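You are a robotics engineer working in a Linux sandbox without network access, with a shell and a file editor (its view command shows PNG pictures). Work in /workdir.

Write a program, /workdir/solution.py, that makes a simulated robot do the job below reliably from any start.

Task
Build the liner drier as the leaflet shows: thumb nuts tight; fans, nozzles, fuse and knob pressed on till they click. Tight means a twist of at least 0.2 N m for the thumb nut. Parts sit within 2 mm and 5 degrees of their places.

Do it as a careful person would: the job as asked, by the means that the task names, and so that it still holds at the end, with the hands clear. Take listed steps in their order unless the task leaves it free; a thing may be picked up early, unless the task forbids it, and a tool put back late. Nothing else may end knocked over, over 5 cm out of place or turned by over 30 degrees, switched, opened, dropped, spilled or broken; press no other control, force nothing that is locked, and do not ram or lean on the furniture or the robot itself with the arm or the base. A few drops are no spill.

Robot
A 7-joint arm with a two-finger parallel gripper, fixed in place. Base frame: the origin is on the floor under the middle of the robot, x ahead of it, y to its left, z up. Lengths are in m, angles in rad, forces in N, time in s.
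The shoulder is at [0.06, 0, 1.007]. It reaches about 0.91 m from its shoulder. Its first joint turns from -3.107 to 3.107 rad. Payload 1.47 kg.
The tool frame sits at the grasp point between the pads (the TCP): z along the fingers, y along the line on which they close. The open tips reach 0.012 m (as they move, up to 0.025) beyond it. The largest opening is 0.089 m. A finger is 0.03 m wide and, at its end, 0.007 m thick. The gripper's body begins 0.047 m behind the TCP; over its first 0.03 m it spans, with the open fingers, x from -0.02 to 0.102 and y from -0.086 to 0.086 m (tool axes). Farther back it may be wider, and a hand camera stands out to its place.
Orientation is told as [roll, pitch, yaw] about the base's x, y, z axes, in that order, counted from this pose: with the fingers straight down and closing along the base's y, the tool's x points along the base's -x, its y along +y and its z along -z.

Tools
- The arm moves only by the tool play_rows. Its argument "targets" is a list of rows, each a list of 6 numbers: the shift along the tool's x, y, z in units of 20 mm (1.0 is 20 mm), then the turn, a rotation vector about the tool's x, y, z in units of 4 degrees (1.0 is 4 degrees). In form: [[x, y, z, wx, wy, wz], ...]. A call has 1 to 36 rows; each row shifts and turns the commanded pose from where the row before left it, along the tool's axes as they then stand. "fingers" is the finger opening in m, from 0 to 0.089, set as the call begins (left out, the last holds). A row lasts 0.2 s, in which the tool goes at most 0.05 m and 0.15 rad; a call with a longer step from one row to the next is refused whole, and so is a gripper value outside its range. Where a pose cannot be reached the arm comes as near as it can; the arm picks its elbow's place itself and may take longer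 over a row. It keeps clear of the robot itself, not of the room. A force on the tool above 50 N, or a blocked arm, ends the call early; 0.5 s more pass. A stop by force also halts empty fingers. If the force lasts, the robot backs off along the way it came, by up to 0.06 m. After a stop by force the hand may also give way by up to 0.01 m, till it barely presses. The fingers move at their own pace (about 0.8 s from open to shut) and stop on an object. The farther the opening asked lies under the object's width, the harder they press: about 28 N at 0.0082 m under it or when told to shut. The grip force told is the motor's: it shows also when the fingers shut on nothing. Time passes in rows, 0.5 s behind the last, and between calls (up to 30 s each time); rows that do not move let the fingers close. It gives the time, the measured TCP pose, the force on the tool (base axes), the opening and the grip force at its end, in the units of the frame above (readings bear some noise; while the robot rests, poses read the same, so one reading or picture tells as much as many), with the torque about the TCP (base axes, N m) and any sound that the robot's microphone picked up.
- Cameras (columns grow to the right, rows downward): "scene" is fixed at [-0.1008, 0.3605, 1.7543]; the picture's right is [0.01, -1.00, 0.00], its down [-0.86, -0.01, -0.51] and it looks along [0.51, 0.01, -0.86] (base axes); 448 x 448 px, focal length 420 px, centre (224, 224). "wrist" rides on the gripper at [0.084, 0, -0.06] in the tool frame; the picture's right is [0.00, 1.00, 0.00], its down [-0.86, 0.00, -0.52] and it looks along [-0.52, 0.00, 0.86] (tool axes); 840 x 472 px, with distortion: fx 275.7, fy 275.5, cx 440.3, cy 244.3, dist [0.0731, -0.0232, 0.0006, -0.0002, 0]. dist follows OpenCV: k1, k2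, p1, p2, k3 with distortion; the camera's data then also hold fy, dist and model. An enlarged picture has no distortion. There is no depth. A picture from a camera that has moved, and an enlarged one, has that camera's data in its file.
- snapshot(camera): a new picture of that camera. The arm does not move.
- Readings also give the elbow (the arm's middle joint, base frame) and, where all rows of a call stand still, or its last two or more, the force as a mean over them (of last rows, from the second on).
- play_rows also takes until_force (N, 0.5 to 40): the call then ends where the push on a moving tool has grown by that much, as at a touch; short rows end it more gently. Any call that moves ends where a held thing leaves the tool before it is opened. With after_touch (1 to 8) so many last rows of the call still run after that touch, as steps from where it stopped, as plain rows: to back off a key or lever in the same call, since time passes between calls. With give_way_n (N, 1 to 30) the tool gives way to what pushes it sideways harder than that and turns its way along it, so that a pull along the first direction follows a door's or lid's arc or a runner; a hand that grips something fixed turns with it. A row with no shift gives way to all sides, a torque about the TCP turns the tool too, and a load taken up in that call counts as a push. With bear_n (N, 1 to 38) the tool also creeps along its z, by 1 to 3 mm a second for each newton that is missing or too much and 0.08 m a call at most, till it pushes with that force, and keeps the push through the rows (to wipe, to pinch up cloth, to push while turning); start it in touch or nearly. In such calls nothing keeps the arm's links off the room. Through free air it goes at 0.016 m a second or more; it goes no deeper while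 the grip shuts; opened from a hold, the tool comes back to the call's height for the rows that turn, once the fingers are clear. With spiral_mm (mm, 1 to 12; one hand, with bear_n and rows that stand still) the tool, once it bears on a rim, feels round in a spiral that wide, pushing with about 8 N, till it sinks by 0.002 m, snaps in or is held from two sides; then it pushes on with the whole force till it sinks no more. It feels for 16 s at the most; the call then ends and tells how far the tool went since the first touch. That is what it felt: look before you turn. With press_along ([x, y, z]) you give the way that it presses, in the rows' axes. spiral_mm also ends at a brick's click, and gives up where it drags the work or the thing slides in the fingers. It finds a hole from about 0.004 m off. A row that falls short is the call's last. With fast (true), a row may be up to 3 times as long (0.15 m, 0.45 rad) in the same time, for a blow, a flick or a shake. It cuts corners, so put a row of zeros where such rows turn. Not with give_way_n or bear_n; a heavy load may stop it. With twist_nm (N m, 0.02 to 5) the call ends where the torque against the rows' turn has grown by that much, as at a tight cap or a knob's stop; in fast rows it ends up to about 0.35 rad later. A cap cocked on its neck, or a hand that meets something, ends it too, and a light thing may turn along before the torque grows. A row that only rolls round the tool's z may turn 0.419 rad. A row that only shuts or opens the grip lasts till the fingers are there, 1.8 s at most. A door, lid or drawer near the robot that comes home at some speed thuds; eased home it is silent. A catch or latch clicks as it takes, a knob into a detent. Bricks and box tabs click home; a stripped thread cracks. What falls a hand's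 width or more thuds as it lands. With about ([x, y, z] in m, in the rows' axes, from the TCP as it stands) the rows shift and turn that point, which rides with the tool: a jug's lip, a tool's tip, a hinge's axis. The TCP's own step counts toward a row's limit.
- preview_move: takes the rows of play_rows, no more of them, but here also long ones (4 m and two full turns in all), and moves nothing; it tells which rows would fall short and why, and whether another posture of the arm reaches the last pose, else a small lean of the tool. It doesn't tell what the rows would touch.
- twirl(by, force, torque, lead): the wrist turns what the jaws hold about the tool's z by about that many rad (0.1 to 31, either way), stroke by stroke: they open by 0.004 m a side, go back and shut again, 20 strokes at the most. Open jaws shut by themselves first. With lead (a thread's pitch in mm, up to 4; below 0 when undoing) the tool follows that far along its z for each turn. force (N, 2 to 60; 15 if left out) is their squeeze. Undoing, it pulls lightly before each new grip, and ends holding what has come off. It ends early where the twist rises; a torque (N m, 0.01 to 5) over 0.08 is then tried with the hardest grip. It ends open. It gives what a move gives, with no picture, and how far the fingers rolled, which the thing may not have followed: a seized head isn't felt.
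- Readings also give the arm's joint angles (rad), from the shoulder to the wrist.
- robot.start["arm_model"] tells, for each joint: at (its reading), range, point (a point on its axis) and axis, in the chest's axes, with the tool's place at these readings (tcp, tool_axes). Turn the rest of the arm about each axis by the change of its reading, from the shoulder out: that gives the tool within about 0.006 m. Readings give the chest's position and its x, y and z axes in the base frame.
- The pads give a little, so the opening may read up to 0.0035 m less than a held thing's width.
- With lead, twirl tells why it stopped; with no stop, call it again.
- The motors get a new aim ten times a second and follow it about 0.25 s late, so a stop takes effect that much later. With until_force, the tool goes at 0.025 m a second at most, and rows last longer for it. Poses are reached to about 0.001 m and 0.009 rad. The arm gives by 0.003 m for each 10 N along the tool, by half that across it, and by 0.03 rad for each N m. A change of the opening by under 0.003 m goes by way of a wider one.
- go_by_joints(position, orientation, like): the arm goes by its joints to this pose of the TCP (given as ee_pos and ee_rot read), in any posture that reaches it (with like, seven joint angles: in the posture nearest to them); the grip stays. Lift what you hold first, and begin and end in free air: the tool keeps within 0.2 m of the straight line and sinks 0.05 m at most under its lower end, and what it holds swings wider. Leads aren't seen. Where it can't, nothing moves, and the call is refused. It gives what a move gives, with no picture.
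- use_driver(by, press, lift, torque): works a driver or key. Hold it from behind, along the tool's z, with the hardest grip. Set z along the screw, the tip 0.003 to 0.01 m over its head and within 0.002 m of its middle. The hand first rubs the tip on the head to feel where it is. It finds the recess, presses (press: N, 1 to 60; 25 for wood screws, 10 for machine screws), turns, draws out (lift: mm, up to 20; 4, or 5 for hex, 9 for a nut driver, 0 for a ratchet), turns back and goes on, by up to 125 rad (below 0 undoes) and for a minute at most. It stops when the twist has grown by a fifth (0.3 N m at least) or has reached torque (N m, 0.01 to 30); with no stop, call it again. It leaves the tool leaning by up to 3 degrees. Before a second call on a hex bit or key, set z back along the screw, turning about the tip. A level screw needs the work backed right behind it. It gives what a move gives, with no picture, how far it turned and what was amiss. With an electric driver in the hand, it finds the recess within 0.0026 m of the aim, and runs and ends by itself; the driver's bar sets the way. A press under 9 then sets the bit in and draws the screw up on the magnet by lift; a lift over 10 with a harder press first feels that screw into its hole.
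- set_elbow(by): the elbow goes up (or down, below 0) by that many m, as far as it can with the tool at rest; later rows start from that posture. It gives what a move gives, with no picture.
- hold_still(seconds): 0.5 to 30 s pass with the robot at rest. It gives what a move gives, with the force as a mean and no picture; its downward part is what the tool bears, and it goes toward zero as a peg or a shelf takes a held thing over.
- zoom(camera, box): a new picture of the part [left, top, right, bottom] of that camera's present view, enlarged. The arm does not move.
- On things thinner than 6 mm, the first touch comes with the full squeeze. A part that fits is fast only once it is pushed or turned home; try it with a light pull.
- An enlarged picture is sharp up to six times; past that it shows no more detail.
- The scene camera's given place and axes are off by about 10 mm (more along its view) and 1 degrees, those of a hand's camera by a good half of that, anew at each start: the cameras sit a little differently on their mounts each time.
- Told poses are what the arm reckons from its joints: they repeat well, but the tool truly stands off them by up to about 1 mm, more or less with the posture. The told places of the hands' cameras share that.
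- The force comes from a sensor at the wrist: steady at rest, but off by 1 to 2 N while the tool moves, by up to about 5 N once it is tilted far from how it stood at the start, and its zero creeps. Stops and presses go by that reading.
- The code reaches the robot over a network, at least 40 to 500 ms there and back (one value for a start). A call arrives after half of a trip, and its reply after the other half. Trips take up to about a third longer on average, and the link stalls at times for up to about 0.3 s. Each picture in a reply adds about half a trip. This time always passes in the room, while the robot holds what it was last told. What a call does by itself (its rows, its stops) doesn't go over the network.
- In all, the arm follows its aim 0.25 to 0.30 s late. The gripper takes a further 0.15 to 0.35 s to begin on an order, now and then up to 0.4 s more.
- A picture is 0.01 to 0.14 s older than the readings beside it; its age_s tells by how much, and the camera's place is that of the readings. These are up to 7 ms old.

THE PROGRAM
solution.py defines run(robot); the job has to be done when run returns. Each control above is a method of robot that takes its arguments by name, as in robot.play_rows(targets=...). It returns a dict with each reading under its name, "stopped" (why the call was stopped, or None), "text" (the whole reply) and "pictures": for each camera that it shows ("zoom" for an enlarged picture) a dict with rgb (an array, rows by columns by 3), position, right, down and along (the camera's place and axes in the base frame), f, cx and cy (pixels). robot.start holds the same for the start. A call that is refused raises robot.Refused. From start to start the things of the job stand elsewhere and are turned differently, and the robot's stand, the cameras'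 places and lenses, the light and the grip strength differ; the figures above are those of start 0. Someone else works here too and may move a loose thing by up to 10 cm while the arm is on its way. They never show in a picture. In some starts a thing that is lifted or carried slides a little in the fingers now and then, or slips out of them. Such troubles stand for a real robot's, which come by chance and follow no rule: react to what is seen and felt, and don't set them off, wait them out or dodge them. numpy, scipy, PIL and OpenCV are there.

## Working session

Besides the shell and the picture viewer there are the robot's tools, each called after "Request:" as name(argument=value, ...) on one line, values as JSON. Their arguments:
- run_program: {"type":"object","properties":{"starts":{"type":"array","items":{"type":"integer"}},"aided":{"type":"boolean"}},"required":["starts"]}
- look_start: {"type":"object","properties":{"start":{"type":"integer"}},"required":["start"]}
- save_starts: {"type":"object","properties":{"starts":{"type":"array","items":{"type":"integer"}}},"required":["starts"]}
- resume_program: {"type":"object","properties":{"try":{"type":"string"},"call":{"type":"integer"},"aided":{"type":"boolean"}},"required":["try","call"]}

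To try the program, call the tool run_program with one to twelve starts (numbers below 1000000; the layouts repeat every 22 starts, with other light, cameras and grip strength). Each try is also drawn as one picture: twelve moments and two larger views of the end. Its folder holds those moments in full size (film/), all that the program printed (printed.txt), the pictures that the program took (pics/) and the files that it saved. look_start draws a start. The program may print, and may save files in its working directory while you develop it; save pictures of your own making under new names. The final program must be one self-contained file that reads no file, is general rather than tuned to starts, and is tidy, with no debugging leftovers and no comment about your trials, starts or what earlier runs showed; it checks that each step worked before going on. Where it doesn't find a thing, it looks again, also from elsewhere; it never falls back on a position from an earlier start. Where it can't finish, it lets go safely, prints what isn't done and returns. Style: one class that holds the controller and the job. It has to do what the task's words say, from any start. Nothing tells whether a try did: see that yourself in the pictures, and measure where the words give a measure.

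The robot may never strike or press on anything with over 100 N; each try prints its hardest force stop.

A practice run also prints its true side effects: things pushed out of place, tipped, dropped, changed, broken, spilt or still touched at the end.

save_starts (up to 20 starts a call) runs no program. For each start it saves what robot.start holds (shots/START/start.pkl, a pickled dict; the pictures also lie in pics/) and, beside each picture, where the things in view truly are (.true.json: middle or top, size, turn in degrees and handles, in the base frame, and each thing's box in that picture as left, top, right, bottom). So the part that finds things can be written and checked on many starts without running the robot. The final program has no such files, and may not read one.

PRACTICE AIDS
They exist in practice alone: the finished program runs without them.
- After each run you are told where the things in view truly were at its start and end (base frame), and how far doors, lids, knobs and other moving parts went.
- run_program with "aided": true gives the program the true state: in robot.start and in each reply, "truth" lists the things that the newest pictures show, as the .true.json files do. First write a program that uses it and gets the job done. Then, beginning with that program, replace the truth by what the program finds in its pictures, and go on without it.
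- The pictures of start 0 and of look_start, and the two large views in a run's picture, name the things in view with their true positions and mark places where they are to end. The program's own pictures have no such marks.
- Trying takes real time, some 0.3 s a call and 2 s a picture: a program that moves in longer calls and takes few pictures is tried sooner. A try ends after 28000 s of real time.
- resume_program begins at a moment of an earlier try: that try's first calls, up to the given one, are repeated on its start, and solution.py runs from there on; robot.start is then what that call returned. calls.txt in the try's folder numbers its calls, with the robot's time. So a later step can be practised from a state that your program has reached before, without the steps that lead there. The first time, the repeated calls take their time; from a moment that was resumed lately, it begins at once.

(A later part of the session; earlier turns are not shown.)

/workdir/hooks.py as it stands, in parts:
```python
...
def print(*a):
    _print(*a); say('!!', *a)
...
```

View /workdir/runs/028_start60/film.png

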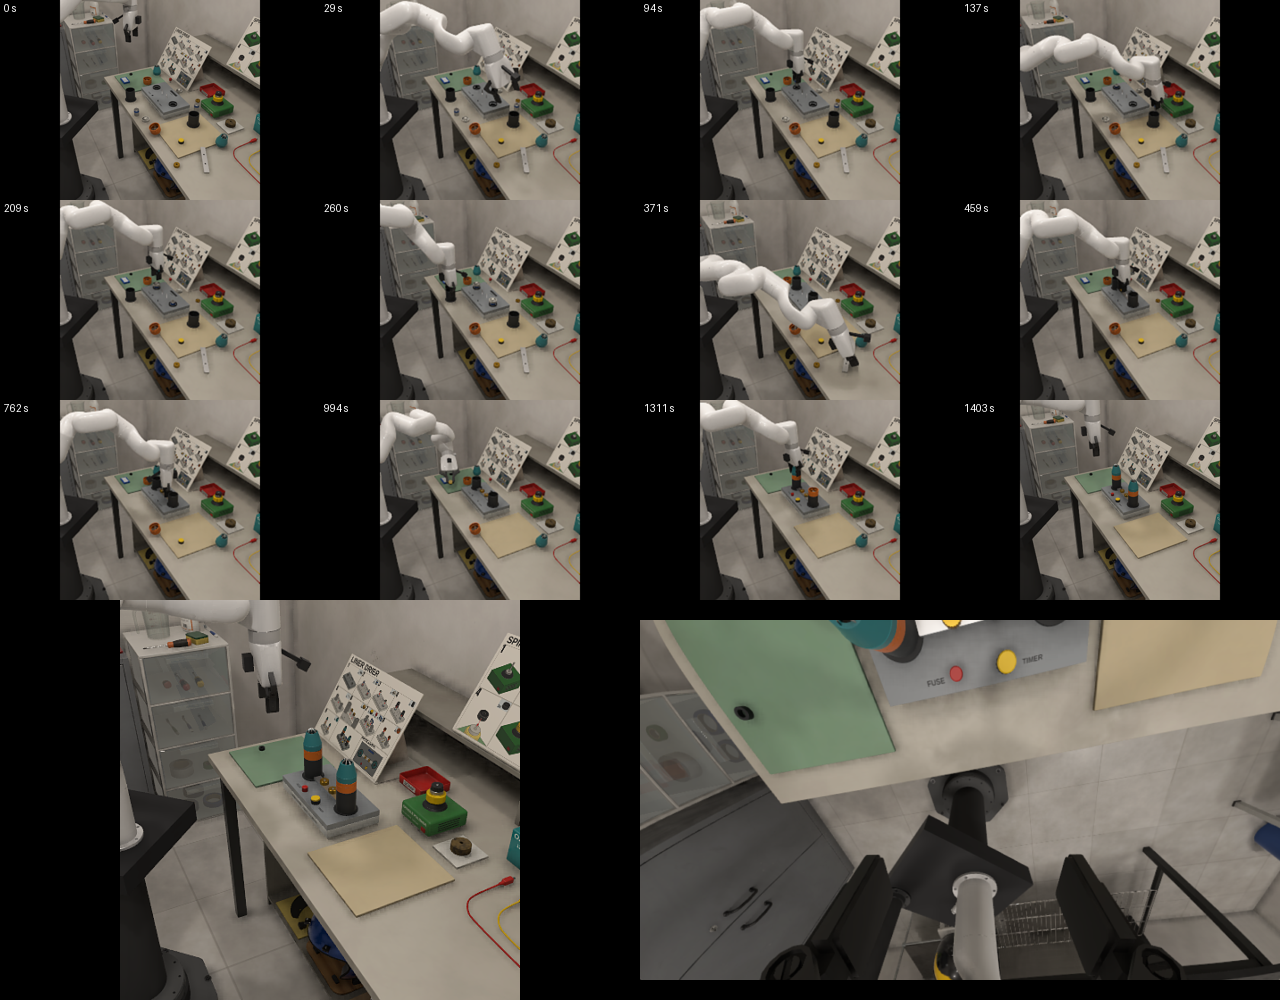

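```bash
cd /workdir && ./R 028_start60 382 408 60 | cut -c1-210; grep twirl runs/028_start60/full.txt | cut -c1-250; grep -c pop runs/02[0-9]*/log.txt | grep -v ":0"; grep -ho "'heard': '[^']*'" runs/0*/log.txt | sort | uniq -c
```

```text
#382 play_ n4 p[305. 400.4 824.8] F[0.3 -0.2 -0.1] w35.2 G0 t1032.9
   put down 382
   plan 0.43 final grip [-9. 0. 26.] [0. 0. 0.] r0.45 lean 0
#383 play_ fingers=0.035 n8 p[297.4 386. 884. ] F[-0.1 0.2 0. ] w35.2 G0 t1035.7
   locate share 0.75 [-0.82 -0.03 0.02] [-0. 0. -0.] tilt 0.0
#386 play_ n3 p[296.7 386.6 824.8] F[-0.1 -0.2 0.4] w35.2 G0 t1037.7
   locate share 0.73 [-0.13 0.24 0.01] [0. -0. 0.] tilt 0.0
#388 play_ until_force=5 n10 p[296.4 385.5 777.9] F[-0.1 0. 0.5] w35.2 G0 t1040.7
#389 play_ until_force=5 n4 p[296.2 385.9 774.6] F[0. -0.3 0.1] w35.2 G0 t1042.2
#390 play_ fingers=0 n1 p[296.1 385.9 774.6] F[0.1 -0.2 0.3] w26.4 G28 t1043.4
#391 play_ n4 p[296.5 385.8 824.8] F[-0.5 -0.1 0.2] w26.4 G28 t1044.8
   grip share 0.65 [0. 0.7 -0.3] [0.4 0.1 -0. ]
#393 play_ n14 p[514.9 253.4 845.4] F[-0.2 -0.3 0.7] w26.4 G28 t1049.5
   grip share 0.70 [-0.2 -0.3 -0. ] [-0.7 0. 0. ]
   base [-0.28 -1.08 -0.31] [0.1 0.1 0. ]
   seat [-1.1 0.13 -0.46] [0.1 -0.1 0. ] tool at seat [514.53 253.32 811.77]
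#396 play_ n1 p[514.1 253.5 842.2] F[0. 0. 0.4] w26.4 G28 t1051.6
#397 play_ until_force=4 n5 p[514.9 253.7 824.8] F[0. -0.2 -0.3] w26.4 G28 t1053.2
#398 play_ n1 p[515.3 253.1 826.4] F[-0.1 -0.4 -0.2] w26.4 G28 t1054.0
#399 play_ n1 p[513.9 253.4 825. ] F[-0.4 -0.2 0.1] w26.4 G28 t1054.9
#400 play_ n1 p[514. 253.4 825.1] F[-0.2 -0.1 0.2] w26.4 G27 t1055.7
#401 play_ until_force=4 n17 p[514.2 253.4 810.1] F[0.9 0.5 -1.5] w26.4 G28 mF |row 17: touch|{'heard': 'snap'} t1059.8
#402 play_ bear_n=8 give_way_n=2 n8 p[514.2 253.4 810.1] F[-1.5 0.1 9.1] w26.4 G28 mF[-1.96, -0.6, 7.61]  t1062.1
#403 play_ n1 p[514. 253.3 810.1] F[1.1 1.6 3.9] w26.4 G28 mF ||{'heard': 'pop'} t1062.9
#404 play_ n1 p[513.7 253.1 810.1] F[2.3 0.9 2.6] w26.4 G28 t1063.7
#405 play_ fingers=0.0354 n1 p[511.9 253.4 809.6] F[-1. 1.2 3. ] w35.6 G0 t1065.0
#406 play_ n4 p[512. 252. 857.7] F[-0.1 -0.2 -0.2] w35.2 G0 t1066.4
   base [-0.03 -0.59 0.17] [0.1 0.1 0. ]
   inspect HOME knob share 0.64 [-0.5 -0.7 -0.2] tilt 0.2
   === step 10 fuse call 408 cpu 94
   plan 1.06 final grip [3. 0. 42.] [0. 0. 0.] r0.72 lean 0
#255 twirl by=30 force=15 torque=0.3 lead=1 n0 p[519.7 342.9 829.6] F[-0.1 0.4 -0.4] w39.6 G0 mF[-0.08, 0.29, -0.43] ||{'fingers rolled': 19.199, 'strokes': 7} t526.2 T[-0.06 -0.03 -0.01] q[ 1.11  0.57 -0.55  1.76  0.38  0.92  3.06]
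#256 twirl by=30 force=15 torque=0.3 lead=1 n0 p[520.3 343.2 828.3] F[-0.3 0.4 -0.3] w40.4 G0 mF[-0.06, 0.56, -0.26] ||{'fingers rolled': 15.708, 'strokes': 6} t588.0 T[-0.06 -0.05 -0.02] q[ 1.1   0.57 -0.55  1.77  0.39  0.9   3.06]
#257 twirl by=30 force=15 torque=0.3 lead=1 n0 p[519.5 342.9 827.2] F[-0.3 0.3 -0.5] w40.4 G0 mF[-0.47, 0.17, -0.26] |it turns too hard, or the strokes slip, at about 0.27 N m|{'fingers rolled': 2.443, 'strokes': 3} t615.5 T[-0.05 -0.05 -0.01] q[ 1.0
#264 twirl by=30 force=15 torque=0.3 lead=1 n0 p[519.4 343.4 826.9] F[-0.7 0.3 0. ] w39.6 G0 mF[-0.5, 0.09, -0.04] |the twist at the wrist rose to the torque asked for|{'fingers rolled': 0.017, 'strokes': 2} t638.5 T[-0.04 -0.11 -0.02] q[ 0.76  0.51 
#310 twirl by=30 force=15 torque=0.3 lead=1 n0 p[556.3 306.2 831.6] F[-0.1 0.3 0. ] w40.8 G0 mF[-0.09, 0.23, 0.04] ||{'fingers rolled': 18.5, 'strokes': 7} t762.0 T[-0.03 -0.02 -0.01] q[ 0.89  0.56 -0.4   1.73  0.28  0.9   3.04]
#311 twirl by=30 force=15 torque=0.3 lead=1 n0 p[556. 306.2 830.1] F[-0.1 0.4 0.1] w40.8 G0 mF[-0.04, 0.2, 0.22] ||{'fingers rolled': 15.708, 'strokes': 6} t823.6 T[-0.06 -0.01  0.  ] q[ 0.88  0.56 -0.39  1.74  0.25  0.89  3.06]
#312 twirl by=30 force=15 torque=0.3 lead=1 n0 p[555.9 306.4 830.8] F[0.1 -0.3 -0.1] w40.4 G0 mF[0.25, 0.08, -0.07] ||{'fingers rolled': 8.343, 'strokes': 8} t894.3 T[0.06 0.02 0.  ] q[ 0.5   0.52  0.06  1.75 -0.04  0.87 -0.25]
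#313 twirl by=30 force=15 torque=0.26 lead=1 n0 p[556. 306.4 830.1] F[-0.3 0.4 0. ] w40.4 G0 mF[-0.03, 0.2, 0.15] |the twist at the wrist rose to the torque asked for|{'fingers rolled': 0.017, 'strokes': 2} t906.3 T[-0.03 -0.04  0.  ] q[ 0.51  0.52  
runs/028_start60/log.txt:1
      1 'heard': 'pop'
    213 'heard': 'snap'
      8 'heard': 'thud'
```

```bash
cd /workdir; grep -E "^#(39[6-9]|40[0-6]) " runs/028_start60/full.txt | sed 's/ mF.* t1/ t1/' | cut -c1-200; cat > solution.py <<'EOF'
import numpy as np
def run(robot):
    def show(tag, r):
        print(tag, np.round(np.array(r['ee_pos'])*1000,1), 'w%.1f' % (r['grip_width']*1000), 'G%.1f' % r['grasp_force'], 'F', r['wrist_force'], 'T', r['wrist_torque'], (r['stopped'] or '')[:60], r.get('heard') or '')
        return r
    def call(tag, rows, **k): return show(tag, robot.play_rows(targets=rows, **k))
    print(robot.start['text'][-200:]); show('start', robot.start)
    for i in range(5): call('up', [[0,0,-0.05,0,0,0]])
    call('down', [[0,0,0.05,0,0,0]]*8, until_force=4)
    for f in (8, 12): call('press', [[0]*6]*8, bear_n=f, give_way_n=2)
    for i in range(5): call('up', [[0,0,-0.05,0,0,0]])
EOF
```

```text
#396 play_ n1 p[514.1 253.5 842.2] F[0. 0. 0.4] w26.4 G28 t1051.6 T[0.02 0.   0.  ] q[ 0.25  0.34  0.28  2.   -0.12  0.82 -0.07]
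#397 play_ until_force=4 n5 p[514.9 253.7 824.8] F[0. -0.2 -0.3] w26.4 G28 t1053.2 T[0.05 0.   0.  ] q[ 0.21  0.37  0.31  2.01 -0.16  0.78 -0.05]
#398 play_ n1 p[515.3 253.1 826.4] F[-0.1 -0.4 -0.2] w26.4 G28 t1054.0 T[ 0.06 -0.02  0.  ] q[ 0.22  0.37  0.31  2.02 -0.17  0.78 -0.04]
#399 play_ n1 p[513.9 253.4 825. ] F[-0.4 -0.2 0.1] w26.4 G28 t1054.9 T[ 0.04 -0.06 -0.01] q[ 0.21  0.37  0.31  2.01 -0.16  0.78 -0.04]
#400 play_ n1 p[514. 253.4 825.1] F[-0.2 -0.1 0.2] w26.4 G27 t1055.7 T[ 0.03 -0.03  0.  ] q[ 0.21  0.37  0.31  2.01 -0.16  0.78 -0.05]
#401 play_ until_force=4 n17 p[514.2 253.4 810.1] F[0.9 0.5 -1.5] w26.4 G28 t1059.8 T[ 0.06  0.02 -0.01] q[ 0.22  0.4   0.3   2.02 -0.17  0.74 -0.04]
#402 play_ bear_n=8 give_way_n=2 n8 p[514.2 253.4 810.1] F[-1.5 0.1 9.1] w26.4 G28 t1062.1 T[ 0.    0.11 -0.05] q[ 0.22  0.4   0.3   2.03 -0.17  0.74 -0.04]
#403 play_ n1 p[514. 253.3 810.1] F[1.1 1.6 3.9] w26.4 G28 t1062.9 T[ 0.04 -0.01 -0.01] q[ 0.22  0.39  0.3   2.04 -0.17  0.73 -0.04]
#404 play_ n1 p[513.7 253.1 810.1] F[2.3 0.9 2.6] w26.4 G28 t1063.7 T[ 0.02 -0.02  0.  ] q[ 0.22  0.39  0.3   2.04 -0.17  0.73 -0.04]
#405 play_ fingers=0.0354 n1 p[511.9 253.4 809.6] F[-1. 1.2 3. ] w35.6 G0 t1065.0 T[ 0.11 -0.08  0.02] q[ 0.22  0.39  0.31  2.04 -0.17  0.74 -0.04]
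#406 play_ n4 p[512. 252. 857.7] F[-0.1 -0.2 -0.2] w35.2 G0 t1066.4 T[ 0.04 -0.02  0.  ] q[ 0.2   0.3   0.33  2.   -0.13  0.86 -0.07]
```

Request:
resume_program(try="028_start60", call=404)

```text
start 60: the program ran to its end; ended at 1079 s after 13 calls; force stops 0; side effects: ld base is still touched; ld knob is still touched; picture: runs/029_start60/film.png
truly, at the start (base frame, m): liner drier base middle [0.537, 0.325, 0.775], turned -45.0 degrees; fan motor middle [0.434, 0.16, 0.765], turned 165.0 degrees; air duct middle [0.34, 0.295, 0.773], turned 41.0 degrees; heater barrel middle [0.372, 0.491, 0.766], turned 128.0 degrees; fan motor middle [0.729, 0.308, 0.765], turned -50.0 degrees; air duct middle [0.742, 0.166, 0.781], turned 169.0 degrees; heater barrel middle [0.577, 0.051, 0.763], turned -164.0 degrees; clamp bar middle [0.843, -0.064, 0.749], turned -72.0 degrees; air filter middle [0.224, 0.472, 0.754], turned -45.0 degrees; fan middle [0.587, 0.467, 0.748], turned -40.0 degrees; nozzle middle [0.388, 0.634, 0.782], turned -5.0 degrees; thumb nut middle [0.719, 0.394, 0.746], turned 74.0 degrees; fan middle [0.496, 0.132, 0.748], turned 119.0 degrees; nozzle middle [0.901, 0.057, 0.779], turned 50.0 degrees; thumb nut middle [0.736, -0.129, 0.746], turned 119.0 degrees; timer knob middle [0.718, 0.013, 0.756], turned -67.0 degrees
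truly, at the end (base frame, m): liner drier base middle [0.537, 0.325, 0.775], turned -45.0 degrees; air duct middle [0.467, 0.395, 0.818], turned 31.0 degrees; heater barrel middle [0.372, 0.491, 0.766], turned 128.0 degrees; air duct middle [0.608, 0.254, 0.818], turned 173.0 degrees; heater barrel middle [0.577, 0.051, 0.763], turned -164.0 degrees; clamp bar middle [0.536, 0.325, 0.793], turned 135.0 degrees; air filter middle [0.224, 0.472, 0.754], turned -45.0 degrees; thumb nut middle [0.555, 0.306, 0.804], turned 32.0 degrees; nozzle middle [0.901, 0.057, 0.779], turned 50.0 degrees; thumb nut middle [0.519, 0.343, 0.804], turned 139.0 degrees; timer knob middle [0.52, 0.259, 0.794], turned 52.0 degrees; beige parts board middle [0.739, 0.095, 0.744], turned -45.0 degrees; new pad middle [0.834, 0.339, 0.82], turned -45.0 degrees; clamp flange middle [0.834, 0.339, 0.837], turned -45.0 degrees; spindle thumb nut middle [0.834, 0.339, 0.849], turned -45.0 degrees; spindle polisher middle [0.834, 0.339, 0.798], turned -45.0 degrees
.035]
elbow: [0.211, 0.0501, 1.2591]
joints allow a turn about the tool's z of: [3.316, -3.491]
chest position: [0.0001, -0.0002, 1.007]
chest axes: [[1.0, 0.0, 0.0], [0.0, 1.0, 0.0], [0.0, 0.0, 1.0]]
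start [513.6 253.  810.3] w26.4 G27.8 F [2.3, 0.9, 2.6] T [0.02, -0.02, 0.0]  
up [513.5 253.  810.4] w26.0 G28.0 F [3.6, 1.6, 0.5] T [0.06, -0.07, 0.0]  
up [513.5 253.  810.5] w26.0 G27.9 F [4.3, 2.0, -1.1] T [0.1, -0.12, -0.01]  
up [513.7 252.9 812.1] w26.0 G27.9 F [4.4, 1.9, -1.1] T [0.1, -0.08, -0.01]  
up [513.6 252.9 812.2] w26.0 G28.1 F [4.5, 2.0, -1.5] T [0.1, -0.1, -0.01]  
up [513.3 253.1 812.7] w26.0 G28.2 F [4.8, 2.1, -2.0] T [0.1, -0.11, -0.02]  
down [513.4 253.  810.7] w26.0 G28.1 F [2.7, 0.8, -0.4] T [0.14, -0.05, -0.01] stopped in row 7: the force on the tool changed by as much a 
press [513.6 253.1 810.6] w26.0 G28.2 F [-0.2, 0.6, 8.3] T [0.04, -0.06, -0.03]  
press [513.6 253.1 810.5] w26.0 G27.7 F [-2.0, -0.7, 12.0] T [0.05, -0.02, -0.04]  
up [513.6 253.1 810.6] w26.0 G28.3 F [-1.1, 0.1, 10.2] T [0.05, -0.07, -0.05]  
up [513.6 253.1 810.6] w26.0 G28.1 F [-0.4, 0.8, 8.3] T [0.02, -0.1, -0.03]  
up [513.6 253.1 810.6] w26.0 G28.0 F [0.5, 1.4, 6.5] T [0.01, -0.12, -0.04]  
up [513.6 253.1 810.6] w26.0 G27.7 F [1.5, 1.8, 4.9] T [0.01, -0.11, 0.0]  
up [513.6 253.  810.6] w26.0 G27.7 F [2.3, 2.3, 2.9] T [0.05, -0.13, 0.02]
```

```bash
cd /workdir && ls && wc -l src/* && cat opts.py && cat build.sh
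```

```text
L
R
S
__pycache__
build.sh
dev.py
ed.py
hooks.py
hooks2.py
lib0.py
lib1.py
m.py
mont.py
old_job.py
opts.py
pics
rect.py
runs
shots
solution.py
src
src_015
src_020
src_025
src_026pre
src_028
start0
t1.py
t10.py
t11.py
t12.py
t13.py
t14.py
t15.py
t16.py
t17.py
t18.py
t19.py
t2.py
t20.py
t21.py
t22.py
t23.py
t24.py
t25.py
t26.py
t27.py
t28.py
t29.py
t3.py
t30.py
t31.py
t32.py
t33.py
t34.py
t35.py
t36.py
t37.py
t38.py
t39.py
t3b.py
t4.py
t40.py
t41.py
t42.py
t43.py
t44.py
t45.py
t46.py
t47.py
t48.py
t49.py
t5.py
t50.py
t6.py
t7.py
t8.py
t9.py
tidy1.py
unused.py
v
   177 src/a_geo.py
   111 src/b_models.py
   121 src/c_fit.py
    69 src/d_arm.py
    97 src/e_map.py
   349 src/f_find.py
   283 src/g_plan.py
   700 src/h_job.py
  1907 total
RESUME=None;STOP=99
FAKE={}
#!/bin/bash
# ./build.sh [dev]
cd /workdir; cat src/*.py > solution.py; [ "$1" = dev ] && cat hooks.py >> solution.py; python3 -m py_compile solution.py && wc -l solution.py
```

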